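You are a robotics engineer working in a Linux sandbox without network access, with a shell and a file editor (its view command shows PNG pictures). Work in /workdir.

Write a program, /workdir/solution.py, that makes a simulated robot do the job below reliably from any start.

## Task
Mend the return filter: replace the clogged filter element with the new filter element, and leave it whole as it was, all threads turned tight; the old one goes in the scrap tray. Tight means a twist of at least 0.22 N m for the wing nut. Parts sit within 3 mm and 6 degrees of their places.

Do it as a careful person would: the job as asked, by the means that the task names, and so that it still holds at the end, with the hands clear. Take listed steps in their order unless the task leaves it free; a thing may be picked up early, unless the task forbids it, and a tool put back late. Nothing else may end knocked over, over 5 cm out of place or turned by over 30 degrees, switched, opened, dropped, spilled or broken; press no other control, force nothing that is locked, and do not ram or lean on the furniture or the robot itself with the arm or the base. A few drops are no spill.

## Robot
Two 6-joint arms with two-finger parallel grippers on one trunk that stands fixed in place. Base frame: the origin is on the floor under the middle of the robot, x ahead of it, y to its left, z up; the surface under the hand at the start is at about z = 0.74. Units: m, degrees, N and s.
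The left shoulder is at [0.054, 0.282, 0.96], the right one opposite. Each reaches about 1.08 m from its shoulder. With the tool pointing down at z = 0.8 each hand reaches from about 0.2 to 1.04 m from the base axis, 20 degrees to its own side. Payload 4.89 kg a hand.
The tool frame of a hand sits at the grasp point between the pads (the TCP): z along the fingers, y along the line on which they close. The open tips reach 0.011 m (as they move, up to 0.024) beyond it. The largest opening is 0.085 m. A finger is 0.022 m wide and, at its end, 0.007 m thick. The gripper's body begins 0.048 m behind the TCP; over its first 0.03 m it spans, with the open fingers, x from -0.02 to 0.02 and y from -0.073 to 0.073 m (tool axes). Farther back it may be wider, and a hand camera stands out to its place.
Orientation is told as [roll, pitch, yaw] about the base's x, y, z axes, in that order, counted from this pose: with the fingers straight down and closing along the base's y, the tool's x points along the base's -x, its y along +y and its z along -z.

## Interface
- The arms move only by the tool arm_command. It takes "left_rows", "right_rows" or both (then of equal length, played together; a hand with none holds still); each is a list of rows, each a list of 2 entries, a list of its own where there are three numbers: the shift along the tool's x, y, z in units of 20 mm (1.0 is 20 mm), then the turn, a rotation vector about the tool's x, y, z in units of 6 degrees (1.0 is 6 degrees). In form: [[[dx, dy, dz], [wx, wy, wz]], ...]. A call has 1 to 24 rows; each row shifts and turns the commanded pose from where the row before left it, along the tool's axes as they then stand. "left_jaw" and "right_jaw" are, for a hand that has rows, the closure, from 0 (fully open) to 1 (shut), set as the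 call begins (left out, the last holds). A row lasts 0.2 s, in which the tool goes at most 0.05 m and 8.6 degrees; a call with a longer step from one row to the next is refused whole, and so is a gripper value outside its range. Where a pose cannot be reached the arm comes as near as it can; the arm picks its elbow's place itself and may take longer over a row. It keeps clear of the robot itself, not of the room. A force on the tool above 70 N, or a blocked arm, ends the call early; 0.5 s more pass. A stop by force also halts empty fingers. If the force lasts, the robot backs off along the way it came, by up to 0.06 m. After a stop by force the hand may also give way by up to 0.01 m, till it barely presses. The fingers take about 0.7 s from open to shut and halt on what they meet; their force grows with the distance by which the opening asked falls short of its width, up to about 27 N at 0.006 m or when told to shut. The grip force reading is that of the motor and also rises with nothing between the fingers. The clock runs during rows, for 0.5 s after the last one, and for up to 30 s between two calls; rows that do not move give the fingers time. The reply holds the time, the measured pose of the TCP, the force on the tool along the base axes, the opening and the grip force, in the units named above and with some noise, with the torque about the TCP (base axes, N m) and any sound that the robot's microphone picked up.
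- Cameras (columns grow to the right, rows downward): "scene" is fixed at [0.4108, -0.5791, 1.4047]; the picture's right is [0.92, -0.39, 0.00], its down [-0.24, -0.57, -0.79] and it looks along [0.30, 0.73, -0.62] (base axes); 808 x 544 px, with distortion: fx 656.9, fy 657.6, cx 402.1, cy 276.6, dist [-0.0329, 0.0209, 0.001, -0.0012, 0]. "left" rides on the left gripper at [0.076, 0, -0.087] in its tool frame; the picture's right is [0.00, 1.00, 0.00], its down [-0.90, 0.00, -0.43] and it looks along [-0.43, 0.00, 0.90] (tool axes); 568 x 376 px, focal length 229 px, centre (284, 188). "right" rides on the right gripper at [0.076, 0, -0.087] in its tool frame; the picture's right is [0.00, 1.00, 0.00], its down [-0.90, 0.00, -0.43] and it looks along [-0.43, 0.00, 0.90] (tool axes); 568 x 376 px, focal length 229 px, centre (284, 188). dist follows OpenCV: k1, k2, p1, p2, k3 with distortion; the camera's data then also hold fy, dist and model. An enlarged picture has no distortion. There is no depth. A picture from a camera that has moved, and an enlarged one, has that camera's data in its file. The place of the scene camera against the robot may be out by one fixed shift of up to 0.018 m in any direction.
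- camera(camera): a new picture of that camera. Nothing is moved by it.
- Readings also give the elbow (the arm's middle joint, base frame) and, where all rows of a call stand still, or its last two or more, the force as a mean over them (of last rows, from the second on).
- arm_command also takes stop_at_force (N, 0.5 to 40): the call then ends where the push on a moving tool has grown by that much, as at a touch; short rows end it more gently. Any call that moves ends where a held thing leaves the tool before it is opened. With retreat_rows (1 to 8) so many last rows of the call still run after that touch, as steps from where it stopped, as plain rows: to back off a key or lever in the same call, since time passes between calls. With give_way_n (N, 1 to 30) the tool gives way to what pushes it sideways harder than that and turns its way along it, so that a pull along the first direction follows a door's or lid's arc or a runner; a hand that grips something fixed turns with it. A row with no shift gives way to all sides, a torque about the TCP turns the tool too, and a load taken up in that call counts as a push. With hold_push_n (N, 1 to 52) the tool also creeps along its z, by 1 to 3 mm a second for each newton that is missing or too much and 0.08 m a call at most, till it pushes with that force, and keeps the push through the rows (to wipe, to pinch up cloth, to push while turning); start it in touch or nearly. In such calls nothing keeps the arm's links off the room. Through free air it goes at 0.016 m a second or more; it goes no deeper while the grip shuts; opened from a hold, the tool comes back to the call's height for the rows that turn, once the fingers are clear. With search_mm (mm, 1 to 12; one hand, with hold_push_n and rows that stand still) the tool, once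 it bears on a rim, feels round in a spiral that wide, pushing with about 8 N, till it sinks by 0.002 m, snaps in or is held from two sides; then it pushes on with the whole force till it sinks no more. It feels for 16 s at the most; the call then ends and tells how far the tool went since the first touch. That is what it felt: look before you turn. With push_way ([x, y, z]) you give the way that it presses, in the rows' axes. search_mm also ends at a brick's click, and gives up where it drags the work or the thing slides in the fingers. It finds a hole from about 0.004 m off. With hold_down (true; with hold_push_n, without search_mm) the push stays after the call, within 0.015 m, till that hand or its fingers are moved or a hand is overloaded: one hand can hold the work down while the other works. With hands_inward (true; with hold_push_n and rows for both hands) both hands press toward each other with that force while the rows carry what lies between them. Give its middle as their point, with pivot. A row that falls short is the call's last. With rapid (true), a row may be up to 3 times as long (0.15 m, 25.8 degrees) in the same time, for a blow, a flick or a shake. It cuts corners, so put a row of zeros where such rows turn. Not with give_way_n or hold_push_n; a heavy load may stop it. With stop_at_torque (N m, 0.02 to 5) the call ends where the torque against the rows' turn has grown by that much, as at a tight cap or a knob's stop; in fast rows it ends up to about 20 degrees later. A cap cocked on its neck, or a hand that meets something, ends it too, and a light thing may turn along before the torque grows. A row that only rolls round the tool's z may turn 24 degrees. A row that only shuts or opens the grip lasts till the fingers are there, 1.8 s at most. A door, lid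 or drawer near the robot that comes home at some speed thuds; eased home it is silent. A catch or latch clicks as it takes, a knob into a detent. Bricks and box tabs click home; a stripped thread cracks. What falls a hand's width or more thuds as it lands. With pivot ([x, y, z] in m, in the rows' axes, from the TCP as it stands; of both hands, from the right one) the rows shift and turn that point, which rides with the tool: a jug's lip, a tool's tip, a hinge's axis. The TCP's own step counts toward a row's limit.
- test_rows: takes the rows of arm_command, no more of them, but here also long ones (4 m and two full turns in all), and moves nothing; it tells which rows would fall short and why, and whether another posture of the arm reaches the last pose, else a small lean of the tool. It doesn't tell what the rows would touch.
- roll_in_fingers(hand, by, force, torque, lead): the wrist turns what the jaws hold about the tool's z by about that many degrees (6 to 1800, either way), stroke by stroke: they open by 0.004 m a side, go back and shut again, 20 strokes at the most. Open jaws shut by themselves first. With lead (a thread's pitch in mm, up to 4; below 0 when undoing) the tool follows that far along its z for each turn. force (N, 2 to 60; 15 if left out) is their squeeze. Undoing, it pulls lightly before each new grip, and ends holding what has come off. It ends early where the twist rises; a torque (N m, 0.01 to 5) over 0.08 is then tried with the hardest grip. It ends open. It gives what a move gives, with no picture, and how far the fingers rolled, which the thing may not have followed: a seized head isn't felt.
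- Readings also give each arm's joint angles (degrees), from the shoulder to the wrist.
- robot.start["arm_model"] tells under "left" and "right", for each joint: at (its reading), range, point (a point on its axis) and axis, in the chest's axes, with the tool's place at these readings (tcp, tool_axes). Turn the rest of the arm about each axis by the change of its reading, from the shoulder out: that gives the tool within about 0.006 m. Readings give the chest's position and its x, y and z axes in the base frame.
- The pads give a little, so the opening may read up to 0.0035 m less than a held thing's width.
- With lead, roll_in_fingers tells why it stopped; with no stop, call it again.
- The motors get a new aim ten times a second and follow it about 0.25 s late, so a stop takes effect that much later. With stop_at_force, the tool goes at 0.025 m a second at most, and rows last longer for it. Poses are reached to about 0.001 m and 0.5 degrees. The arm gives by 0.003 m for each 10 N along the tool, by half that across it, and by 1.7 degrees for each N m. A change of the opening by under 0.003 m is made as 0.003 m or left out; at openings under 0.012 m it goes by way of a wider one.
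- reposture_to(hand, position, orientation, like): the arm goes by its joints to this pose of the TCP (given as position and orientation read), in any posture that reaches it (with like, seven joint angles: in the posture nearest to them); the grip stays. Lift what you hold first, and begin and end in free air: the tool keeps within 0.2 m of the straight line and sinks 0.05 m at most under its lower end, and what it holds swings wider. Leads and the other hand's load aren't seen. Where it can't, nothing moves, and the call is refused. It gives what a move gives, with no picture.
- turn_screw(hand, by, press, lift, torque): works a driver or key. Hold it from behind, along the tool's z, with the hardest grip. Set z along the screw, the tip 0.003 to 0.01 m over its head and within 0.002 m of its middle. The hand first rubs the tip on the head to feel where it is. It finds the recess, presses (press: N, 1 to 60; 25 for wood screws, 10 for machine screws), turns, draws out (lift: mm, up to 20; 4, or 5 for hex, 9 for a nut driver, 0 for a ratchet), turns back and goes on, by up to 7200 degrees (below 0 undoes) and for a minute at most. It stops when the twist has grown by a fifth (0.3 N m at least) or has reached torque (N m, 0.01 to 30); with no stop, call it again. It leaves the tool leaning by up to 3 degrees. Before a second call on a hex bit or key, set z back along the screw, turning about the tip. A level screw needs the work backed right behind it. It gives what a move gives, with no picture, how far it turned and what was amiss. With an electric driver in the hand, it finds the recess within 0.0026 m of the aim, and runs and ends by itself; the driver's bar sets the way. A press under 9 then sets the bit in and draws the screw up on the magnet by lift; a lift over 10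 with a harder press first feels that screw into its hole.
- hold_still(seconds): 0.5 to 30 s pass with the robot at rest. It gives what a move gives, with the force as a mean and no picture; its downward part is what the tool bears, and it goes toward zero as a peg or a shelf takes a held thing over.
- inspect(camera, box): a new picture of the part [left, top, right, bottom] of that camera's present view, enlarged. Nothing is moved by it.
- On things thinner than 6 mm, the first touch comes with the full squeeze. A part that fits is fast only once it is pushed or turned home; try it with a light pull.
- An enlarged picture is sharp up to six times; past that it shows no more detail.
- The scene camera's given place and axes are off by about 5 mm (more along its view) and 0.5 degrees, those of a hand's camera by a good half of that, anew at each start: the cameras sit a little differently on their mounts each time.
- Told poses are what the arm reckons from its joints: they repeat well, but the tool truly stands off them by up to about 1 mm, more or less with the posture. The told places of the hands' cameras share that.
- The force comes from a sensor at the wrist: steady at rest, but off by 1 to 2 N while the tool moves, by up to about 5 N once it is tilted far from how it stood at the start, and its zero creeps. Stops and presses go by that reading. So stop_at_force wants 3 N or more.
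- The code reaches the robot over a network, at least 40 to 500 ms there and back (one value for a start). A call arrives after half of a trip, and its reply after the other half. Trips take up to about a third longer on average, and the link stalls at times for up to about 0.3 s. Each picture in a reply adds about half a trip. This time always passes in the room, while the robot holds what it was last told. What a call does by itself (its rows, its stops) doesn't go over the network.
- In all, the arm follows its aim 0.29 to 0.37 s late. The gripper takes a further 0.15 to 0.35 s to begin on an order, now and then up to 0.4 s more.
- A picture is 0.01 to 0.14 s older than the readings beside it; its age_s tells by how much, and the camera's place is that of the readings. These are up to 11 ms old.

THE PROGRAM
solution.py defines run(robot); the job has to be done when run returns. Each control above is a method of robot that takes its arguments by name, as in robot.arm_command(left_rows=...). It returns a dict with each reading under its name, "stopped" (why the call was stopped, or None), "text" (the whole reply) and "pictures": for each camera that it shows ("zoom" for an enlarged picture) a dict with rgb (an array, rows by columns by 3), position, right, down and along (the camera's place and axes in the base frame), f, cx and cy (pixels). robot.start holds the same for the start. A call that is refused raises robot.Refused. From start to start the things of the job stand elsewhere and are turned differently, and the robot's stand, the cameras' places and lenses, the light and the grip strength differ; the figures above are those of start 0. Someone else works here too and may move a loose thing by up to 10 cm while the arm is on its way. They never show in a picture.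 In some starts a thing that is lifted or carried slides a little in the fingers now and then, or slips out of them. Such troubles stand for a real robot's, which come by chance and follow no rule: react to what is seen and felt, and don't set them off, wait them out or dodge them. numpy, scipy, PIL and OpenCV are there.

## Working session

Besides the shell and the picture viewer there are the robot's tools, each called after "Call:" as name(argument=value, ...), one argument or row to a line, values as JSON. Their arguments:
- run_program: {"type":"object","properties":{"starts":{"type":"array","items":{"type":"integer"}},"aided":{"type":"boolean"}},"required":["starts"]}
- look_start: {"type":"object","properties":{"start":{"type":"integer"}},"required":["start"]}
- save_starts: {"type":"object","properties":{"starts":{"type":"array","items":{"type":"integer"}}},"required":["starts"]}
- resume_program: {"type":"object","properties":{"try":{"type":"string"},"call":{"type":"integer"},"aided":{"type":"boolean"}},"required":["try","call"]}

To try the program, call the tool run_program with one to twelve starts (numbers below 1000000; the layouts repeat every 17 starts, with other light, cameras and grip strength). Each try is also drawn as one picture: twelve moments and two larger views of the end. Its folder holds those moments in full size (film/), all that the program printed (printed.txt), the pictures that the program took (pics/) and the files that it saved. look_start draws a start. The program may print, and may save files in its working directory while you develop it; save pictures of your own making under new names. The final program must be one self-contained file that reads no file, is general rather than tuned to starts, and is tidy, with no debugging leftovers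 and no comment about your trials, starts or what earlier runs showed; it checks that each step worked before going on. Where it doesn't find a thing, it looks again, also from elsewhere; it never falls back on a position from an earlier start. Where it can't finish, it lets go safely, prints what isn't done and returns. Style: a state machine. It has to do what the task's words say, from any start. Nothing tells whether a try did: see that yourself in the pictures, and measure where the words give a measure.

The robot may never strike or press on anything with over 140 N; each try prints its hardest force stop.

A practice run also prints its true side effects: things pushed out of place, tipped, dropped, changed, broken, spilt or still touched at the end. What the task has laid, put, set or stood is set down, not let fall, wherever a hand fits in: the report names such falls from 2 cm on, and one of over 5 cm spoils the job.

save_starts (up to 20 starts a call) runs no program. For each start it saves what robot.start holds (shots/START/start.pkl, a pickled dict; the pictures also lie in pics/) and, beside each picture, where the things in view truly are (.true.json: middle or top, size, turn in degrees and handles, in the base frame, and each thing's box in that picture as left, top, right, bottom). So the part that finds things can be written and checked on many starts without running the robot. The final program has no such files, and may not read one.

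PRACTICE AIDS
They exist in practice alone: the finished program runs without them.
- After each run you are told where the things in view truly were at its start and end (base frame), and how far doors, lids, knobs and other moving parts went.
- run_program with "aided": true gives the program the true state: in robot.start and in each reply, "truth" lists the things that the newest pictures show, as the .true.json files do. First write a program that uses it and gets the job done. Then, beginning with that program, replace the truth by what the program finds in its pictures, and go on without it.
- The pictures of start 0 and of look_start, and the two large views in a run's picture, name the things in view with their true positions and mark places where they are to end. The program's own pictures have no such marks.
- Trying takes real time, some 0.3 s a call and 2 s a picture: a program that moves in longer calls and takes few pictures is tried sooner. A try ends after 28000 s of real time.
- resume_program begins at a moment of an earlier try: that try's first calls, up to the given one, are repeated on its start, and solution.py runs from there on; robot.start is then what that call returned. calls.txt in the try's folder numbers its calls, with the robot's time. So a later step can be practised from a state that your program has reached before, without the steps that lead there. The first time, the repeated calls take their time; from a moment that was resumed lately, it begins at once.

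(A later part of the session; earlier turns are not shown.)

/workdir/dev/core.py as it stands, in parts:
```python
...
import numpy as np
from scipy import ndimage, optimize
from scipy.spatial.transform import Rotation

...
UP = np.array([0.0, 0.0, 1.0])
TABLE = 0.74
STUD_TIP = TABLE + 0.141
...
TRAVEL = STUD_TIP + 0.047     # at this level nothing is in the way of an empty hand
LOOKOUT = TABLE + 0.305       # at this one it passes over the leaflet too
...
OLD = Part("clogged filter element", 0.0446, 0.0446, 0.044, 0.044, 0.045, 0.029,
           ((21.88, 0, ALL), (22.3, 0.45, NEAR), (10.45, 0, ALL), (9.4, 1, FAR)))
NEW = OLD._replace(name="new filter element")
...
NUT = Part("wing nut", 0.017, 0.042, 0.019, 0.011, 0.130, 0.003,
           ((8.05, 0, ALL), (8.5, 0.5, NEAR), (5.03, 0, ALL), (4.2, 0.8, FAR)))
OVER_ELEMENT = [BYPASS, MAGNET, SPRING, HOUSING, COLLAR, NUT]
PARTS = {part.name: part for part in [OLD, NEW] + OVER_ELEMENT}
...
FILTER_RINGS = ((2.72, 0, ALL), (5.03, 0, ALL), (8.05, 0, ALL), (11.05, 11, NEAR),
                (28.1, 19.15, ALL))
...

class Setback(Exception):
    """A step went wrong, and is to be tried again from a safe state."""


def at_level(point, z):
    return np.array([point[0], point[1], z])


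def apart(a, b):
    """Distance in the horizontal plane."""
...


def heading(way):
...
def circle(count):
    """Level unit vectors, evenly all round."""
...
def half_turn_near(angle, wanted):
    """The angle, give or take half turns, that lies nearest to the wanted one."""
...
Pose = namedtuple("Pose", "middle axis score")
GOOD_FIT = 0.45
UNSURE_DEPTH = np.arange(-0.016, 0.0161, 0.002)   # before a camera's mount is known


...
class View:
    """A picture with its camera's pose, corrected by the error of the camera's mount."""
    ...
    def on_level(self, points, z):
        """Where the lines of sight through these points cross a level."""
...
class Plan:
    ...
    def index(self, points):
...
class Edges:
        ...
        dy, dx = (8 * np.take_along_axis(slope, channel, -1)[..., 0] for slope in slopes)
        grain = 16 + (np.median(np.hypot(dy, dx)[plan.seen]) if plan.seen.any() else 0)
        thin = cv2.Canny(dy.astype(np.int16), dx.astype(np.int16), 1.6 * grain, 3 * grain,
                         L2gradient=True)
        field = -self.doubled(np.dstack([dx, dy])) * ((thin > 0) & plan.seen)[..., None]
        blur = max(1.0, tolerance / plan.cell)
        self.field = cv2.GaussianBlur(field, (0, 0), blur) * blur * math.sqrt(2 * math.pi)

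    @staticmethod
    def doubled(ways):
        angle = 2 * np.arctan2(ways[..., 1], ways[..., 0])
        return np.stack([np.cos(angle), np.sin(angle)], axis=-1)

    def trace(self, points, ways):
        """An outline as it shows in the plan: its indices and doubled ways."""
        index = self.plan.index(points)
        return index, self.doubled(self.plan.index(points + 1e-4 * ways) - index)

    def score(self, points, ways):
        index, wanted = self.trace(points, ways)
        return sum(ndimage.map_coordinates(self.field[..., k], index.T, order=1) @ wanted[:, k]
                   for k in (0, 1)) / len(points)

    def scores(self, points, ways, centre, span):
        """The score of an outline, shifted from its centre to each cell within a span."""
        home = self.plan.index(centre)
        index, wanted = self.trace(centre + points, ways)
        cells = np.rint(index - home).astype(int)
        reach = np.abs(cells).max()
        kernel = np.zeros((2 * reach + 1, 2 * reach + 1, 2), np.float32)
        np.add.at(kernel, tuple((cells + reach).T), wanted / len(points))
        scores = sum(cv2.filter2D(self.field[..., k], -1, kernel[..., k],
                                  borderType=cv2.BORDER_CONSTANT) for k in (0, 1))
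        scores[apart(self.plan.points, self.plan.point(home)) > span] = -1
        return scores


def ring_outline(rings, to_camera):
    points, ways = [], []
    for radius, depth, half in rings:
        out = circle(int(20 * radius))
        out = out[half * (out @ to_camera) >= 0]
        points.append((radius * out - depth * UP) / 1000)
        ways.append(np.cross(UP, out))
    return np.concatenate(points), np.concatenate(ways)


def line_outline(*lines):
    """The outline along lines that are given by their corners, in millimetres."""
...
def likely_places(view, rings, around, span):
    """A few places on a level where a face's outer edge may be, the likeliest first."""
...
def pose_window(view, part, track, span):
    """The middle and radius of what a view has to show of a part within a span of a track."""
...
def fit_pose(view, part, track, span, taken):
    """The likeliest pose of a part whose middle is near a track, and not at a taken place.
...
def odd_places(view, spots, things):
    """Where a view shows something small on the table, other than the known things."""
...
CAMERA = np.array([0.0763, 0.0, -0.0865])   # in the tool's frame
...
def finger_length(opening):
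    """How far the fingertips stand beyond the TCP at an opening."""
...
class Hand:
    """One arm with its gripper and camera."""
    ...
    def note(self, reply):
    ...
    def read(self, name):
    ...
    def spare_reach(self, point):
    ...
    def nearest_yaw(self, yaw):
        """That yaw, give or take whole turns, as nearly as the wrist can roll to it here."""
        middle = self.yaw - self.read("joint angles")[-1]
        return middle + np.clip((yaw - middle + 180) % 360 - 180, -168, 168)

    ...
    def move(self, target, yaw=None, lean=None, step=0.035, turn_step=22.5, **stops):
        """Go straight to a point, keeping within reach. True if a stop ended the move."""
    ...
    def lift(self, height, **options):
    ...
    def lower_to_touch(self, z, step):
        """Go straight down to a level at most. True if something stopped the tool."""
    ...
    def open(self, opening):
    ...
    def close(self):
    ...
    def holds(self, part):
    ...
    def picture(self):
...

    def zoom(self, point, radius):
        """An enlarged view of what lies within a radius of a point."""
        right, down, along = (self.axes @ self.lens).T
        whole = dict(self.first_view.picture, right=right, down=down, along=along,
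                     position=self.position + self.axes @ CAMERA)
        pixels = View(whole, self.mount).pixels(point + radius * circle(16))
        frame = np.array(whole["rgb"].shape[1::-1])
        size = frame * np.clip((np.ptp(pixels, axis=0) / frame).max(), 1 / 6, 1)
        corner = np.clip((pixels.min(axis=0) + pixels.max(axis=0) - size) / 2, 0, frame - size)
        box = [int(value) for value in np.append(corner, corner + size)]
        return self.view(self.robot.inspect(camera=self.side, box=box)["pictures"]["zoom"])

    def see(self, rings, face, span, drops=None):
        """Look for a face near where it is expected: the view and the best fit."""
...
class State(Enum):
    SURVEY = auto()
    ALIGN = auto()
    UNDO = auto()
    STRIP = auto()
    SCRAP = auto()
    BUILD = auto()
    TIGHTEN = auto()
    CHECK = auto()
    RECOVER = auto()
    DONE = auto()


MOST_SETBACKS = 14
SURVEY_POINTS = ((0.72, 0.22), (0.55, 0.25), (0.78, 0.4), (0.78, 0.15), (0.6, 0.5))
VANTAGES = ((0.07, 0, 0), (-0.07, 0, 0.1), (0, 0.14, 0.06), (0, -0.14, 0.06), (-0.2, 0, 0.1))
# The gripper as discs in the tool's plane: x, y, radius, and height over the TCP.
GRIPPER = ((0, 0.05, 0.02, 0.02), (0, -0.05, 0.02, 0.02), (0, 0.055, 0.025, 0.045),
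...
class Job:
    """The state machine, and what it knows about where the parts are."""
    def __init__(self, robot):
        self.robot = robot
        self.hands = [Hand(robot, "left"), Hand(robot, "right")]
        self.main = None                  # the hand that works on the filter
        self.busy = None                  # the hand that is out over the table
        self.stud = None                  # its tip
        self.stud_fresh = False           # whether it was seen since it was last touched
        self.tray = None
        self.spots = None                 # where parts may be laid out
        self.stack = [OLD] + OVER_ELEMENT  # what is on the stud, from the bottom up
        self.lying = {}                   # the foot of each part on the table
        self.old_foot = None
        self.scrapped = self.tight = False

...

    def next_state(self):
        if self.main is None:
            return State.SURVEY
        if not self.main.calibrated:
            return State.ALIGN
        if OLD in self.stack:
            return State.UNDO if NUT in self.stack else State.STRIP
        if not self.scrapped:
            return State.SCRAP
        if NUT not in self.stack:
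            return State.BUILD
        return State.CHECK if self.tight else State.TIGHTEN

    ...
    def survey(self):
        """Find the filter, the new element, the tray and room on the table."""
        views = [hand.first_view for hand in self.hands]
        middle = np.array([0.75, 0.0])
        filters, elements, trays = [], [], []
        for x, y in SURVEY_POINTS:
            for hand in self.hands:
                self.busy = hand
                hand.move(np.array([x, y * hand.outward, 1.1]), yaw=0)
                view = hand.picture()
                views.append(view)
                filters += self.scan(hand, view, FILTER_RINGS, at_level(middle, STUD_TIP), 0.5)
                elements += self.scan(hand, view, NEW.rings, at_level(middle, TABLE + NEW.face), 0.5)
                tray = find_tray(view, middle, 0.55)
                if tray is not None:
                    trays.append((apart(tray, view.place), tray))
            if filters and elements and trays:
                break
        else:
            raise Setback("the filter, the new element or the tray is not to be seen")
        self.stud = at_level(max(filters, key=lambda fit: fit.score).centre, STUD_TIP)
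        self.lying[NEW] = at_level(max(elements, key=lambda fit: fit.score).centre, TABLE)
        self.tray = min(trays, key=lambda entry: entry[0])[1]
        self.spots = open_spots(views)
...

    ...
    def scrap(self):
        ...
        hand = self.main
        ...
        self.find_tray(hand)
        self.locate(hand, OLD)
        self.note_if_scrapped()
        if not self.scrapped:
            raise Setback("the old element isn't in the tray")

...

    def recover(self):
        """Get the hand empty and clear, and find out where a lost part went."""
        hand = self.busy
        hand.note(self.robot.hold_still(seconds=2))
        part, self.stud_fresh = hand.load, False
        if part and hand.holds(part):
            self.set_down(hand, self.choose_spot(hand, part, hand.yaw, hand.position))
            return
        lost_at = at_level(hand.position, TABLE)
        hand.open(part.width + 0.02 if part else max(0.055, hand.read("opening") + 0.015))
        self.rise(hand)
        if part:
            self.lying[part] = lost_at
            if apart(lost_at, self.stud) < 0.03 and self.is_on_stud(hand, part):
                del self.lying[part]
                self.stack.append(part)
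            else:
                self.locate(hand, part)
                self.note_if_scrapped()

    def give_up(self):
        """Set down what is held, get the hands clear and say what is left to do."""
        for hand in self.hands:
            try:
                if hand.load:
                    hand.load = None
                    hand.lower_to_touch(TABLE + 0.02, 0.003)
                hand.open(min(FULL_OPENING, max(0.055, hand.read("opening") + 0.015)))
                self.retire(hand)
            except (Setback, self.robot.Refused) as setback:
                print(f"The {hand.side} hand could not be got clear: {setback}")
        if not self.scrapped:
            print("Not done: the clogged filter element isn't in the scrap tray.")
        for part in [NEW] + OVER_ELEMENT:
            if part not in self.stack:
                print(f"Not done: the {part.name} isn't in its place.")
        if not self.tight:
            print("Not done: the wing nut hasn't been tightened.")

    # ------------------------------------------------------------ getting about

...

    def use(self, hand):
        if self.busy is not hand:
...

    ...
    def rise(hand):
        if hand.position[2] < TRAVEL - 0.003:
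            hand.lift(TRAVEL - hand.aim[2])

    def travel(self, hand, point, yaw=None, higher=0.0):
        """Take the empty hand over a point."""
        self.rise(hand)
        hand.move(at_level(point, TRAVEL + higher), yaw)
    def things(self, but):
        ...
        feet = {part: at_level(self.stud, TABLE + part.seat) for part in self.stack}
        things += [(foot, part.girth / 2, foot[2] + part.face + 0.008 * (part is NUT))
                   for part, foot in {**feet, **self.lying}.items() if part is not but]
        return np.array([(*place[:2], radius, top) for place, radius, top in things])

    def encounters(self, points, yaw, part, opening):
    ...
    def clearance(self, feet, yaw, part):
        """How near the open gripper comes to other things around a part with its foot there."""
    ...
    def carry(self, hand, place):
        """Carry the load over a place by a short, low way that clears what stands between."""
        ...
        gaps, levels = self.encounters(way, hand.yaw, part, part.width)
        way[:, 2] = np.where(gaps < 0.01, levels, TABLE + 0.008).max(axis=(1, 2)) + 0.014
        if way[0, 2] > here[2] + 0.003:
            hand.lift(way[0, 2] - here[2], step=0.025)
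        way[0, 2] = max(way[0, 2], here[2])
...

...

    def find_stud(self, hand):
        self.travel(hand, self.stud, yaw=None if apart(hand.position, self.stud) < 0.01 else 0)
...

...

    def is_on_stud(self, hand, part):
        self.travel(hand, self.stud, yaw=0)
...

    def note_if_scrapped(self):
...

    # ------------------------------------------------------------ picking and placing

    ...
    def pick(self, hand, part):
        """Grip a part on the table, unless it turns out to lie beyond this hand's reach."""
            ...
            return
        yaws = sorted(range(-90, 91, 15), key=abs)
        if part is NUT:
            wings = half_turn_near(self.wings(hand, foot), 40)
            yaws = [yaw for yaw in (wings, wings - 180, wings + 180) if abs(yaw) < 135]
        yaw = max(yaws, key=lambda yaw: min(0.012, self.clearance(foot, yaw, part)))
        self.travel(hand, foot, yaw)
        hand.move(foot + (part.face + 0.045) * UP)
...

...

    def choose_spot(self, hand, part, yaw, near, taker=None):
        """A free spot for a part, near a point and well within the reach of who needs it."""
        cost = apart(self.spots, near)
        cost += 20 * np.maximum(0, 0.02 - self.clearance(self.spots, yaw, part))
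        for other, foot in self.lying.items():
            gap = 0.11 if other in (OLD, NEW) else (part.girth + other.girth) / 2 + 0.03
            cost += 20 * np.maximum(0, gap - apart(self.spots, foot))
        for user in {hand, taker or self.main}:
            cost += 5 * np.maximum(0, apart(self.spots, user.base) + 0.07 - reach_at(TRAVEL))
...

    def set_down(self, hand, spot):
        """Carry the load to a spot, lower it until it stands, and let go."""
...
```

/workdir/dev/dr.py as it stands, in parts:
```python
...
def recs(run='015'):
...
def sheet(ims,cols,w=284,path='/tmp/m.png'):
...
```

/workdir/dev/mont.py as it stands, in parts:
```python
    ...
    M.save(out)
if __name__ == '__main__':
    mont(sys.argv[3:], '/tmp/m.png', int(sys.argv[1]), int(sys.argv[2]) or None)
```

```bash
cd /workdir && cp dev/core.py dev/core_pre_search.py && python3 - <<'E'
import re
p='/workdir/dev/core.py'
s=open(p).read()
def rep(a,b,n=1):
    global s
    assert s.count(a)>=1,(a,)
    assert n!=1 or s.count(a)==1,(s.count(a),a)
    s=s.replace(a,b)
def between(a,b,new):
    global s
    i=s.index(a); j=s.index(b,i)
    s=s[:i]+new+s[j:]
rep('from scipy import ndimage, optimize\n','from scipy import ndimage, optimize, spatial\n')
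rep('middle = self.yaw - self.read("joint angles")[-1]','middle = self.yaw - self.outward * self.read("joint angles")[-1]')
s=s.replace('self.lying','self.loose')
rep('''class Setback(Exception):
    """A step went wrong, and is to be tried again from a safe state."""
''','''class Setback(Exception):
    """A step went wrong, and is to be tried again from a safe state."""


class Impasse(Setback):
    """A step went wrong, and trying again won't help."""
''')
rep('''GOOD_FIT = 0.45
''','''GOOD_FIT = 0.45
GOOD_POSE = 0.42
''')
# Hand.outlook
between('''    def zoom(self, point, radius):''','''        size = frame *''','''    def outlook(self):
        """The view that the camera has now, without a new picture."""
        right, down, along = (self.axes @ self.lens).T
        return View(dict(self.first_view.picture, right=right, down=down, along=along,
                         position=self.position + self.axes @ CAMERA), self.mount)

    def zoom(self, point, radius):
        """An enlarged view of what lies within a radius of a point."""
        pixels = self.outlook().pixels(point + radius * circle(16))
        frame = np.array(self.first_view.picture["rgb"].shape[1::-1])
''')
rep('''    RECOVER = auto()
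''','''    RECOVER = auto()
    SEARCH = auto()
    RESCUE = auto()
''')
rep('''# The gripper as discs''','''# From where a part went missing: the places to look from, and the patches to look into.
LOOKOUTS = ((-0.17, 0, 0), (0, 0.25, 0), (0, -0.25, 0), (-0.17, 0.3, 0), (-0.17, -0.3, 0),
            (0.15, 0, 0), (0, 0.55, 0), (0, -0.55, 0), (0.04, 0.04, 0))
PATCH = 0.05
PATCHES = np.vstack([np.zeros(3), math.sqrt(3) * PATCH * circle(6)])
# The gripper as discs''')
between('''        self.loose = {}                   # the foot''','''    def next_state(self):''','''        self.loose = {}                   # the foot of each part off the stud, as last known
        self.missing = None               # a loose part whose place is in doubt
        self.fallen = None                # its pose, if it was found in a bad one
        self.scrapped = self.tight = False

    def run(self):
        steps = {State.SURVEY: self.survey, State.ALIGN: self.align, State.UNDO: self.undo,
                 State.STRIP: self.strip, State.SCRAP: self.scrap, State.BUILD: self.build,
                 State.TIGHTEN: self.tighten, State.CHECK: self.check,
                 State.RECOVER: self.recover, State.SEARCH: self.search,
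                 State.RESCUE: self.rescue}
        state, setbacks = State.SURVEY, 0
        while state is not State.DONE:
            try:
                setbacks += state in (State.RECOVER, State.RESCUE)
                if setbacks > MOST_SETBACKS:
                    raise Impasse("too much has gone wrong")
                state = steps[state]() or self.next_state()
            except (Setback, self.robot.Refused) as setback:
                print(f"{state.name}: {setback}")
                if isinstance(setback, Impasse):
                    self.give_up()
                    return
                state = State.RECOVER
        print("The filter is mended, and the clogged element is in the scrap tray.")

''')
rep('MOST_SETBACKS = 14','MOST_SETBACKS = 20')
rep('''            return State.ALIGN
        if OLD''','''            return State.ALIGN
        if self.missing:
            return State.SEARCH
        if OLD''')
rep('''        self.locate(hand, OLD)
        self.note_if_scrapped()
        if not self.scrapped:
''','''        self.locate(hand, OLD)
        self.missing, self.scrapped = None, apart(self.loose[OLD], self.tray) < 0.045
        if not self.scrapped:
''')
between('''    def recover(self):''','''    def give_up(self):''','''    def recover(self):
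        """Get the hand empty and clear. What it held is to be looked for."""
        hand = self.busy
        hand.note(self.robot.hold_still(seconds=2))
        part, self.stud_fresh = hand.load, False
        if part:
            self.missing = PARTS[part.name]
            self.loose[self.missing] = at_level(hand.position, TABLE)
        if part and hand.holds(part):
            self.set_down(hand, self.choose_spot(hand, part, hand.yaw, hand.position))
        else:
            hand.open(part.width + 0.02 if part else max(0.055, hand.read("opening") + 0.015))
            self.rise(hand)

    def search(self):
        """Find the missing part, and see whether it stands free and upright."""
        hand, part = self.use(self.main), self.missing
        last = self.loose[part]
        for lookout in (last, self.stud, *(last + LOOKOUTS)):
            pose = self.look_round(hand, part, lookout)
            if pose:
                break
        else:
            raise Impasse(f"the {part.name} is nowhere to be seen")
        self.loose[part] = at_level(pose.middle, TABLE)
        if part is NUT and apart(pose.middle, self.stud) < 0.003:
            del self.loose[part]
            self.stack.append(part)
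        elif pose.axis[2] < 0.5 or self.top_near(part, pose.middle, part.girth / 2) > TABLE:
            self.fallen = pose
            return State.RESCUE
        self.missing = None
        return None

    def rescue(self):
        """Take the fallen part to a free spot, and there turn its top up by a quarter turn."""
        part, (middle, axis, _) = self.missing, self.fallen
        hand = self.use(self.hand_for(middle, self.main))
        shape = part._replace(face=part.height)
        if axis[2]:
            foot = middle - part.height / 2 * UP
            yaws = self.grip_yaws(self.main, part, foot) if hand is self.main else [0]
            grips = [(foot, yaw) for yaw in yaws]
        else:
            shape = part._replace(width=part.girth, girth=max(part.girth, part.height),
                                  face=part.width, grip=max(0.001, part.width / 2 - 0.007))
            self.travel(hand, middle, yaw=0)
            grips = [(at_level(middle + 0.005 * top, TABLE), hand.nearest_yaw(heading(-top)))
                     for top in (axis, -axis)]
        foot, yaw = max(grips, key=lambda grip: min(0.003, self.clearance(*grip, shape)))
        self.grope(hand, shape, foot, yaw)
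        if axis[2] > 0:
            self.set_down(hand, self.choose_spot(hand, shape, yaw, foot))
        else:
            self.tip_up(hand, 90 - 0.55 * math.degrees(math.atan2(part.width, part.height)))

''')
rep('''            hand.lift(TRAVEL - hand.aim[2])

''','''            hand.lift(TRAVEL - hand.aim[2])
        if hand.lean:
            hand.lift(0, lean=0)

''')
rep('''    def use(self, hand):''','''    def hand_for(self, point, wanted):
        """The wanted hand, unless the other one reaches a point on the table better."""
        other, point = self.other(wanted), at_level(point, TABLE + 0.07)
        return wanted if wanted.spare_reach(point) > min(0.01, other.spare_reach(point)) else other

    def use(self, hand):''')
rep('''        things += [(foot, part.girth / 2, foot[2] + part.face + 0.008 * (part is NUT))
                   for part, foot in {**feet, **self.loose}.items() if part is not but]
        return np.array([(*place[:2], radius, top) for place, radius, top in things])
''','''        things += [(foot, part.girth / 2, foot[2] + part.height)
                   for part, foot in {**feet, **self.loose}.items() if part.name != but.name]
        return np.array([(*place[:2], radius, top) for place, radius, top in things])

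    def top_near(self, part, point, radius):
        """The level of the highest thing, other than a part, within a radius of a point."""
        things = self.things(part)
        return things[apart(things, point) < things[:, 2] + radius, 3].max(initial=TABLE)
''')
rep('''TABLE + 0.008).max(axis=(1, 2)) + 0.014
''','''TABLE + 0.008).max(axis=(1, 2))
        way[:, 2] += max(0.014, part.face - part.grip + 0.005)   # it may slide down that far
''')
between('''    @staticmethod
    def scan(''','''    def find_stud(''','''    @staticmethod
    def scan(hand, view, rings, around):
        """The first good fit, if any, from close looks at the likely places in a view."""
        for place in likely_places(view, rings, around, 0.5):
            _, fit = hand.see(rings, place, 0.012)
            if fit.score > GOOD_FIT:
                return [fit]
        return []

    def locate(self, hand, part):
        """See a loose part near where it was last. It counts as missing from here on."""
        self.missing = part
        face = self.loose[part] + part.face * UP
        self.travel(hand, face + (0.07, 0, 0), yaw=0)
        _, fit = hand.see(part.rings, face, 0.014)
        if fit.score < GOOD_FIT:
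            raise Setback(f"the {part.name} isn't where it was")
        self.loose[part] = at_level(fit.centre, self.loose[part][2])

    def look_round(self, hand, part, lookout):
        """The pose of a part, if it shows with the camera high over a point."""
        def camera_over(point):
            self.rise(hand)
            hand.lift(LOOKOUT - hand.aim[2])
            hand.move(np.array([max(0.45, point[0] + CAMERA[0]), point[1], LOOKOUT]), yaw=0)

        camera_over(lookout)
        view = hand.picture()
        places = [view.on_level(place, TABLE + part.height / 2)
                  for place in odd_places(view, self.spots, self.things(part))]
        places = sorted(places, key=lambda place: apart(place, lookout))[:6]
        poses = [self.see_pose(hand, part, place, PATCH)
                 for place in (*places, *(lookout + PATCHES))]
        tried = []
        for pose in sorted(poses, key=lambda pose: -pose.score)[:3]:
            if pose.score < GOOD_POSE or any(apart(pose.middle, place) < 0.01 for place in tried):
                continue
            tried.append(pose.middle)
            camera_over(pose.middle)
            pose = self.see_pose(hand, part, pose.middle, 0.012, view)
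            if pose.score < GOOD_POSE:
                continue
            above = hand.outlook()
            hand.move(at_level(pose.middle, TRAVEL + 0.04),
                      np.clip(heading(self.stud - pose.middle + (0.03, 0, 0)), -90, 90))
            pose = self.see_pose(hand, part, pose.middle, 0.0025, above)
            if pose.score > GOOD_POSE:
                return pose
        return None

    def see_pose(self, hand, part, middle, span, seen_in=None):
        """Look for a part in any posture: over a place, or on an earlier line of sight."""
        top = self.top_near(part, middle, span + part.girth / 2)
        levels = np.array([TABLE, top + 0.001]) + part.height / 2
        track = np.array([seen_in.on_level(middle, z) if seen_in else at_level(middle, z)
                          for z in levels])
        view = hand.zoom(*pose_window(hand.outlook(), part, track, span))
        taken = [foot for other, foot in self.loose.items() if other.width >= part.width
                 and other is not part]
        return fit_pose(view, part, track, span, taken)

''')
rep('''self.scan(hand, view, FILTER_RINGS, at_level(middle, STUD_TIP), 0.5)''','''self.scan(hand, view, FILTER_RINGS, at_level(middle, STUD_TIP))''')
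rep('''self.scan(hand, view, NEW.rings, at_level(middle, TABLE + NEW.face), 0.5)''','''self.scan(hand, view, NEW.rings, at_level(middle, TABLE + NEW.face))''')
between('''    def is_on_stud(''','''    # ------------------------------------------------------------ picking''','')
rep('''                grasp = self.loose[part] + 0.07 * UP
                near = hand.spare_reach(grasp) > min(0.01, other.spare_reach(grasp))
                self.pick(self.use(hand if near else other), part)
''','''                self.pick(self.use(self.hand_for(self.loose[part], hand)), part)
                self.missing = None
''')
rep('''        yaws = sorted(range(-90, 91, 15), key=abs)
        if part is NUT:
            wings = half_turn_near(self.wings(hand, foot), 40)
            yaws = [yaw for yaw in (wings, wings - 180, wings + 180) if abs(yaw) < 135]
        yaw = max(yaws, key=lambda yaw: min(0.012, self.clearance(foot, yaw, part)))
''','''        yaw = max(self.grip_yaws(hand, part, foot),
                  key=lambda yaw: min(0.012, self.clearance(foot, yaw, part)))
''')
rep('''    @staticmethod
    def grasp(''','''    def grip_yaws(self, hand, part, foot):
        """The yaws at which a standing part can be gripped, the handiest first."""
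        if part is not NUT:
            return sorted(range(-90, 91, 15), key=abs)
        wings = half_turn_near(self.wings(hand, foot), 40)
        return [yaw for yaw in (wings, wings - 180, wings + 180) if abs(yaw) < 135]

    @staticmethod
    def grasp(''')
rep('''    @staticmethod
    def take_load(''','''    def grope(self, hand, part, foot, yaw):
        """Grip a fallen part as low as what is around it allows."""
        opening = part.width + 0.02
        self.rise(hand)
        hand.open(opening)
        self.travel(hand, foot, yaw, higher=0.04)
        level = foot[2] + part.grip + finger_length(part.width)
        hand.move(at_level(foot, level + part.face - part.grip + 0.01))
        if hand.lower_to_touch(level, 0.003):
            hand.lift(finger_length(part.width) - finger_length(opening) + 0.001)
        hand.close()
        if not hand.holds(part):
            raise Setback(f"the fingers didn't close on the {part.name}")
        hand.load, hand.held = part, (hand.position[2] - foot[2]) * UP
        hand.lift(0.012, step=0.004)

    @staticmethod
    def take_load(''')
rep('''    def choose_spot(self, hand, part, yaw, near, taker=None):
        """A free spot for a part, near a point and well within the reach of who needs it."""
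        cost = apart(self.spots, near)
''','''    def choose_spot(self, hand, part, yaw, near, taker=None, extra_cost=0.0):
        """A free spot for a part, near a point and well within the reach of who needs it."""
        cost = apart(self.spots, near) + extra_cost
''')
rep('''            gap = 0.11 if other in (OLD, NEW) else (part.girth + other.girth) / 2 + 0.03
            cost += 20 * np.maximum(0, gap - apart(self.spots, foot))
''','''            gap = 0.11 if other in (OLD, NEW) else (part.girth + other.girth) / 2 + 0.03
            cost += 20 * np.maximum(0, gap - apart(self.spots, foot)) * (other.name != part.name)
''')
rep('''        self.loose[part] = at_level(hand.position + hand.hold, spot[2])
        hand.open(part.width + 0.02)
        self.rise(hand)
''','''        self.let_go(hand, spot[2])

    def tip_up(self, hand, lean):
        """Lean the tool outward over a free spot, and set the load down on its lower end."""
        part, yaw = hand.load, 90 * hand.outward
        under_arm = self.spots[:, None] + [(x, y * hand.outward, 0) for x in (-0.045, 0.045)
                                           for y in np.arange(-0.03, 0.25, 0.04)]
        things = self.things(part)
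        gaps = apart(under_arm[..., None, :], things) - things[:, 2]
        unseen, _ = spatial.KDTree(self.spots).query(under_arm)
        cost = 20 * (unseen.max(axis=1) + np.maximum(0, 0.04 - gaps).max(axis=(1, 2)))
        spot = self.choose_spot(hand, part, yaw, hand.position, extra_cost=cost)
        self.carry(hand, spot)
        hand.lift(0.02, yaw=yaw)
        hand.lift(0, lean=lean)
        hand.lower_to_touch(TABLE + 0.005, 0.0018)
        self.let_go(hand, TABLE)

    def let_go(self, hand, level):
        part = hand.load
        self.loose[PARTS[part.name]] = at_level(hand.position + hand.hold, level)
        hand.open(part.width + 0.02)
        self.rise(hand)
''')
open(p,'w').write(s)
E
cd dev && python3 -c "import core" && awk 'length>100{print FILENAME": "FNR}' core.py; wc -l core.py
```

```text
core.py: 1265
1351 core.py
```

```bash
cd /workdir && python3 - <<'E'
p='/workdir/dev/core.py'
s=open(p).read()
def rep(a,b):
    global s
    assert s.count(a)==1,(s.count(a),a)
    s=s.replace(a,b)
rep('''        taken = [foot for other, foot in self.loose.items() if other.width >= part.width
                 and other is not part]
''','''        taken = [foot for other, foot in self.loose.items() if other is not part]
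''')
rep('''            hand.move(at_level(pose.middle, TRAVEL + 0.04),
                      np.clip(heading(self.stud - pose.middle + (0.03, 0, 0)), -90, 90))
''','''            hand.move(at_level(pose.middle, LOOKOUT),
                      np.clip(heading(self.stud - pose.middle + (0.03, 0, 0)), -90, 90))
            hand.lift(TRAVEL - LOOKOUT)
''')
rep('''        if not hand.holds(part):
            raise Setback(f"the fingers didn't close on the {part.name}")
        hand.load, hand.held''','''        if abs(hand.read("opening") - part.width) > 0.005:
            raise Setback(f"the fingers didn't close on the {part.name}")
        hand.load, hand.held''')
rep("self.travel(hand, foot, yaw, higher=0.04)","self.travel(hand, foot, yaw)")
open(p,'w').write(s)
E
cat > /tmp/tq.py <<'E'
import sys,time; sys.path.insert(0,'/workdir/dev')
from dr import *
from core import *
from multiprocessing import Pool
cv2.setNumThreads(1)
R=recs()
ORDER=[OLD]+OVER_ELEMENT
def job_for(r):
    j=Job.__new__(Job); j.stud=r['stud']; j.tray=r['tray']; part=PARTS[r['part']]
    j.stack=ORDER[:ORDER.index(part)]; j.loose={PARTS[k]:v for k,v in r['lying'].items() if k!=r['part']}
    return j
def see(j,part,v,middle,span,seen=None):
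    top=j.top_near(part,middle,span+part.girth/2)
    track=np.array([seen.on_level(middle,z) if seen else at_level(middle,z) for z in np.array([TABLE,top+.001])+part.height/2])
    return fit_pose(v,part,track,span,[f for o,f in j.loose.items() if o is not part])
def one(i):
    r=R[i]; t=r['truth']
    if not t or t['centre'][2]<.7: return None
    V=[View(p['picture'],p['mount']) for p in r['pics'] if p['kind']=='close']; part=PARTS[r['part']]
    c=np.array(t['centre']); t0=time.time(); j=job_for(r)
    a=see(j,part,V[0],c+(.003,-.002,0),.012); b=see(j,part,V[1],a.middle,.0025,V[0])
    s=f"{i:3} {part.name[-7:]:8} tilt{t['tilt']:4} z{c[2]:.3f} d{apart(c,j.stud):.3f} {time.time()-t0:.1f}s {a.score:.2f} {b.score:.2f} e={np.round((b.middle-c)*1000).astype(int)} az={b.axis[2]:.0f} "
    if abs(b.axis[2])<.5: s+=f"dh={(heading(b.axis)-t['yaw'])%180-90:.0f} "
    s+='free' if j.top_near(part,b.middle,part.girth/2)<=TABLE else ''
    return part.name,t['tilt'],s
if __name__=='__main__':
    with Pool(2) as P: out=[o for o in P.map(one,range(len(R))) if o]
    for o in sorted(out): print(o[2])
E
time python3 /tmp/tq.py
```

```text
  6 ss disc  tilt   0 z0.744 d0.112 0.1s 0.93 0.87 e=[0 0 0] az=1 free
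 19 ss disc  tilt   0 z0.744 d0.128 0.1s 1.02 1.00 e=[0 0 0] az=1 free
 78 ss disc  tilt   0 z0.744 d0.100 0.1s 1.02 1.03 e=[-2  0  6] az=1 
 79 ss disc  tilt   0 z0.744 d0.189 0.0s 0.93 0.93 e=[-1  1  0] az=1 free
 90 ss disc  tilt   0 z0.744 d0.111 0.0s 0.94 0.95 e=[ 1 -1  0] az=1 free
120 ss disc  tilt   0 z0.744 d0.126 0.0s 0.92 0.97 e=[ 0 -2  0] az=1 free
121 ss disc  tilt  11 z0.748 d0.089 0.1s 0.92 0.90 e=[-2 -2  5] az=1 
 91 ss disc  tilt  16 z0.750 d0.158 0.1s 0.96 0.88 e=[-1 -1  0] az=1 
 56 ss disc  tilt  27 z0.753 d0.143 0.1s 0.88 0.87 e=[-1 -1  6] az=1 
108 ss disc  tilt  93 z0.759 d0.774 0.0s 0.11 0.11 e=[  8  -8 -15] az=1 free
  7 ss disc  tilt 180 z0.744 d0.335 0.0s 0.85 0.91 e=[0 0 0] az=1 free
 30 ss disc  tilt 180 z0.744 d0.284 0.0s 0.93 0.92 e=[1 1 0] az=1 free
 31 ss disc  tilt 180 z0.744 d0.114 0.1s 1.01 1.03 e=[-1  1  6] az=1 
 45 ss disc  tilt 180 z0.744 d0.235 0.0s 0.91 0.93 e=[ 0 -1  0] az=1 free
 46 ss disc  tilt 180 z0.744 d0.106 0.1s 0.97 1.01 e=[-1  0  6] az=1 
 66 ss disc  tilt 180 z0.744 d0.205 0.0s 0.90 0.91 e=[1 0 0] az=1 free
 67 ss disc  tilt 180 z0.744 d0.143 0.0s 0.88 0.93 e=[0 1 0] az=1 free
  8 element  tilt   0 z0.762 d0.131 0.7s 0.98 1.01 e=[0 0 0] az=1 free
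 21 element  tilt   0 z0.762 d0.121 0.9s 1.02 1.09 e=[0 0 0] az=1 free
 22 element  tilt   0 z0.762 d0.093 1.0s 1.01 1.08 e=[1 0 0] az=1 
 32 element  tilt   0 z0.762 d0.123 0.7s 0.99 1.08 e=[0 0 0] az=1 free
 80 element  tilt   0 z0.762 d0.130 0.7s 1.02 1.07 e=[0 0 0] az=1 free
 81 element  tilt   0 z0.762 d0.108 0.8s 1.03 1.07 e=[0 0 0] az=1 
109 element  tilt   0 z0.762 d0.117 0.7s 0.96 1.05 e=[1 0 0] az=1 free
 33 element  tilt  90 z0.762 d0.112 0.8s 0.76 0.82 e=[1 1 0] az=0 dh=-2 free
 47 element  tilt  90 z0.762 d0.158 0.7s 1.06 1.02 e=[ 0 -1  0] az=0 dh=-2 free
 68 element  tilt  90 z0.762 d0.123 0.7s 0.83 0.86 e=[1 1 0] az=0 dh=-1 free
 92 element  tilt  90 z0.762 d0.103 0.8s 0.76 0.77 e=[1 0 0] az=0 dh=-2 
110 element  tilt  90 z0.762 d0.138 0.7s 0.81 0.86 e=[ 1 -1  0] az=0 dh=0 free
122 element  tilt  90 z0.762 d0.116 0.7s 0.74 0.76 e=[ 0 -1  0] az=0 dh=-2 free
  9 element  tilt 180 z0.762 d0.138 0.7s 0.99 1.00 e=[0 0 0] az=1 free
 57 element  tilt 180 z0.762 d0.163 0.7s 0.99 1.07 e=[ 0 -1  0] az=1 free
 58 element  tilt 180 z0.762 d0.125 0.7s 0.99 1.02 e=[ 0 -2  0] az=1 free
  4  spring  tilt   0 z0.761 d0.051 0.6s 0.36 0.31 e=[ 13   2 -12] az=0 dh=-2 
 16  spring  tilt   0 z0.746 d0.091 0.4s 1.12 1.08 e=[0 0 0] az=1 
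 27  spring  tilt   0 z0.746 d0.099 0.4s 1.07 1.07 e=[1 1 0] az=1 free
 42  spring  tilt   0 z0.746 d0.088 0.4s 1.07 1.04 e=[0 0 0] az=1 
 74  spring  tilt   0 z0.746 d0.136 0.4s 1.07 1.07 e=[0 0 0] az=1 free
 75  spring  tilt   0 z0.746 d0.264 0.4s 1.04 1.05 e=[0 0 0] az=1 free
 86  spring  tilt   0 z0.746 d0.130 0.4s 1.08 1.04 e=[1 1 0] az=1 free
 98  spring  tilt   0 z0.746 d0.107 0.4s 1.12 1.06 e=[0 0 0] az=1 free
116  spring  tilt   0 z0.746 d0.108 0.4s 1.06 1.02 e=[ 0 -1  0] az=1 free
 63  spring  tilt  90 z0.749 d0.087 0.4s 0.49 0.49 e=[-1  0 -3] az=1 
 87  spring  tilt  90 z0.749 d0.102 0.4s 0.42 0.51 e=[0 0 0] az=0 dh=4 free
 99  spring  tilt  90 z0.749 d0.076 0.4s 0.46 0.55 e=[-2  0  0] az=0 dh=2 
117  spring  tilt  90 z0.749 d0.320 0.3s 0.58 0.44 e=[-2 -1  0] az=0 dh=9 free
 53  spring  tilt 180 z0.746 d0.189 0.3s 1.07 1.08 e=[ 1 -1  0] az=1 free
 54  spring  tilt 180 z0.746 d0.131 0.4s 1.05 1.06 e=[ 1 -1  0] az=1 
104  spring  tilt 180 z0.746 d0.090 0.4s 1.06 1.04 e=[ 0 -1  0] az=1 
105  spring  tilt 180 z0.746 d0.090 0.4s 1.07 1.02 e=[1 0 0] az=1 
 14 housing  tilt   0 z0.783 d0.126 2.4s 1.34 1.04 e=[ 0 -1 -1] az=1 free
114 housing  tilt   0 z0.783 d0.127 2.3s 1.29 1.19 e=[ 0 -2 -1] az=1 free
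 37 housing  tilt  15 z0.841 d0.008 7.1s 0.35 0.38 e=[ -4   2 -31] az=1 
  3 housing  tilt  90 z0.770 d0.190 2.6s 0.72 0.73 e=[ 1  0 -1] az=0 dh=-2 free
 15 housing  tilt  90 z0.769 d0.320 2.3s 0.98 1.02 e=[0 1 0] az=0 dh=0 free
 41 housing  tilt  90 z0.769 d0.326 2.1s 0.79 0.87 e=[-1  0  0] az=0 dh=-1 free
 52 housing  tilt  90 z0.770 d0.223 2.2s 1.03 1.04 e=[ 0 -1 -1] az=0 dh=0 free
 73 housing  tilt  90 z0.770 d0.146 2.2s 0.84 0.84 e=[ 0 -1 -1] az=0 dh=0 free
 85 housing  tilt  90 z0.770 d0.149 2.3s 0.72 0.75 e=[ 1  0 -1] az=0 dh=2 free
115 housing  tilt  90 z0.770 d0.258 2.2s 0.88 0.88 e=[ 1 -1 -1] az=0 dh=0 free
103 housing  tilt 121 z0.787 d0.078 2.8s 0.25 0.23 e=[  3  -4 -18] az=0 dh=-1 
 26 housing  tilt 180 z0.782 d0.276 2.4s 0.95 1.03 e=[0 0 0] az=-1 free
 62 housing  tilt 180 z0.782 d0.201 2.2s 0.91 1.01 e=[0 1 0] az=-1 free
 97 housing  tilt 180 z0.782 d0.131 2.3s 1.05 1.03 e=[ 0 -1  0] az=-1 free
  5 et ring  tilt   0 z0.744 d0.114 0.0s 1.17 1.07 e=[0 0 0] az=1 free
 17 et ring  tilt   0 z0.744 d0.138 0.0s 1.26 1.10 e=[ 0 -1  0] az=1 free
 28 et ring  tilt   0 z0.744 d0.103 0.1s 1.23 1.19 e=[0 0 3] az=1 
 29 et ring  tilt   0 z0.744 d0.100 0.1s 1.20 1.22 e=[0 1 3] az=1 
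 43 et ring  tilt   0 z0.744 d0.100 0.1s 1.23 1.12 e=[0 0 3] az=1 
 55 et ring  tilt   0 z0.744 d0.148 0.0s 1.01 1.13 e=[ 0 -1  0] az=1 free
 64 et ring  tilt   0 z0.744 d0.099 0.1s 1.19 1.13 e=[0 0 3] az=1 
 76 et ring  tilt   0 z0.744 d0.123 0.0s 1.14 1.06 e=[0 0 0] az=1 free
 88 et ring  tilt   0 z0.744 d0.103 0.1s 1.19 1.13 e=[1 0 3] az=1 
 89 et ring  tilt   0 z0.744 d0.181 0.0s 1.14 1.10 e=[ 1 -1  0] az=1 free
107 et ring  tilt   0 z0.744 d0.094 0.1s 1.03 1.18 e=[ 0 -1  3] az=1 
118 et ring  tilt   0 z0.744 d0.105 0.1s 1.18 1.16 e=[-1 -2  3] az=1 free
119 et ring  tilt   0 z0.782 d0.045 0.3s 1.06 0.92 e=[ 0 -2  1] az=1 
 18 et ring  tilt  14 z0.755 d0.079 0.2s 1.11 0.90 e=[ 3 -1 -8] az=1 
 65 et ring  tilt 165 z0.748 d0.072 0.2s 1.04 1.04 e=[-1  0  5] az=1 
 77 et ring  tilt 166 z0.748 d0.260 0.0s 1.10 1.09 e=[ 0 -1 -1] az=1 
 44 et ring  tilt 180 z0.744 d0.102 0.1s 1.23 1.10 e=[-1  0  3] az=1 
106 et ring  tilt 180 z0.744 d0.151 0.0s 1.02 1.07 e=[ 0 -1  0] az=1 free
  2  collar  tilt   0 z0.751 d0.051 0.4s 1.01 0.98 e=[0 0 1] az=1 
 12  collar  tilt   0 z0.743 d0.090 0.1s 1.03 1.09 e=[0 0 0] az=1 
 35  collar  tilt   0 z0.743 d0.119 0.0s 1.03 1.08 e=[0 0 0] az=1 free
 36  collar  tilt   0 z0.743 d0.077 0.1s 1.01 1.07 e=[0 0 0] az=1 
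 39  collar  tilt   0 z0.743 d0.102 0.0s 1.01 1.02 e=[1 0 0] az=1 free
 50  collar  tilt   0 z0.743 d0.146 0.0s 0.98 1.06 e=[ 1 -1  0] az=1 free
 51  collar  tilt   0 z0.751 d0.054 0.3s 0.97 0.99 e=[0 0 1] az=1 
 60  collar  tilt   0 z0.743 d0.091 0.0s 1.02 1.01 e=[0 0 0] az=1 
 61  collar  tilt   0 z0.866 d0.024 0.7s 1.06 0.97 e=[0 1 1] az=1 
 71  collar  tilt   0 z0.743 d0.110 0.0s 1.00 1.02 e=[0 0 0] az=1 free
 72  collar  tilt   0 z0.743 d0.255 0.0s 1.00 1.00 e=[0 0 0] az=1 free
 83  collar  tilt   0 z0.743 d0.128 0.0s 1.01 1.04 e=[1 0 0] az=1 free
 84  collar  tilt   0 z0.743 d0.074 0.2s 1.02 1.00 e=[1 0 0] az=1 
 95  collar  tilt   0 z0.743 d0.125 0.0s 0.96 1.02 e=[ 0 -1  0] az=1 free
 96  collar  tilt   0 z0.866 d0.023 0.7s 0.94 0.96 e=[0 0 1] az=1 
101  collar  tilt   0 z0.743 d0.113 0.0s 0.98 1.04 e=[ 0 -1  0] az=1 free
102  collar  tilt   0 z0.743 d0.067 0.2s 1.00 1.01 e=[ 0 -1  0] az=1 
112  collar  tilt   0 z0.743 d0.122 0.0s 1.00 1.01 e=[ 0 -2  0] az=1 free
113  collar  tilt   0 z0.743 d0.114 0.0s 1.02 1.00 e=[ 0 -2  0] az=1 free
 25  collar  tilt  22 z0.748 d0.082 0.1s 0.84 0.83 e=[ 2 -1 -5] az=1 
 40  collar  tilt 158 z0.747 d0.065 0.2s 0.94 0.90 e=[-2  0  5] az=1 
 13  collar  tilt 180 z0.743 d0.071 0.2s 1.03 1.05 e=[0 0 0] az=1 
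  0 ing nut  tilt   0 z0.749 d0.129 1.1s 0.90 0.96 e=[0 0 0] az=1 free
 10 ing nut  tilt   0 z0.749 d0.102 0.9s 0.97 0.99 e=[ 0 -1  0] az=1 
 23 ing nut  tilt   0 z0.749 d0.131 1.1s 1.00 0.98 e=[0 0 0] az=1 free
 34 ing nut  tilt   0 z0.749 d0.133 0.9s 1.00 0.98 e=[1 0 0] az=1 free
 48 ing nut  tilt   0 z0.749 d0.130 1.1s 1.02 0.95 e=[ 0 -1  0] az=1 free
 69 ing nut  tilt   0 z0.749 d0.133 1.0s 0.93 0.95 e=[0 1 0] az=1 free
 93 ing nut  tilt   0 z0.749 d0.092 1.0s 0.92 0.98 e=[0 0 0] az=1 
 94 ing nut  tilt   0 z0.749 d0.198 1.0s 0.93 0.99 e=[-1  0  0] az=1 
100 ing nut  tilt   0 z0.749 d0.129 0.9s 0.98 0.99 e=[ 0 -1  0] az=1 free
111 ing nut  tilt   0 z0.749 d0.088 1.0s 1.01 0.98 e=[ 0 -3  0] az=1 
  1 ing nut  tilt  90 z0.749 d0.083 1.4s 0.80 0.75 e=[ 0  2 -1] az=0 dh=6 
 11 ing nut  tilt  90 z0.749 d0.116 1.0s 0.84 0.65 e=[-1  0 -1] az=0 dh=4 free
 24 ing nut  tilt  90 z0.749 d0.165 1.1s 0.75 0.59 e=[ 0  0 -1] az=0 dh=-2 free
 38 ing nut  tilt  90 z0.749 d0.085 1.2s 0.78 0.75 e=[ 2 -1 -1] az=0 dh=1 
 70 ing nut  tilt  90 z0.749 d0.103 0.9s 0.81 0.57 e=[ 1 -1 -1] az=0 dh=-2 
 82 ing nut  tilt  90 z0.749 d0.159 0.9s 0.93 0.71 e=[ 0  1 -1] az=0 dh=0 free
 59 ing nut  tilt 114 z0.762 d0.149 1.1s 0.29 0.22 e=[ 10  -8 -14] az=0 dh=-38 
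 49 ing nut  tilt 180 z0.749 d0.117 1.0s 1.01 0.97 e=[ 0 -1  0] az=-1 free
real	0m42.219s
user	1m20.359s
sys	0m0.861s
```

```bash
cd /workdir && python3 - <<'E'
import sys; sys.path.insert(0,'/workdir/dev')
from dr import *
R=recs(); ims=[]
for i in (63,87,99,117,4,37,103,59):
    for p in R[i]['pics']:
        if p['kind']=='close': ims.append((p['picture']['rgb'],f"{i} {R[i]['truth']['tilt']}"))
sheet(ims,4,w=420)
E
```

```text
(no output)
```

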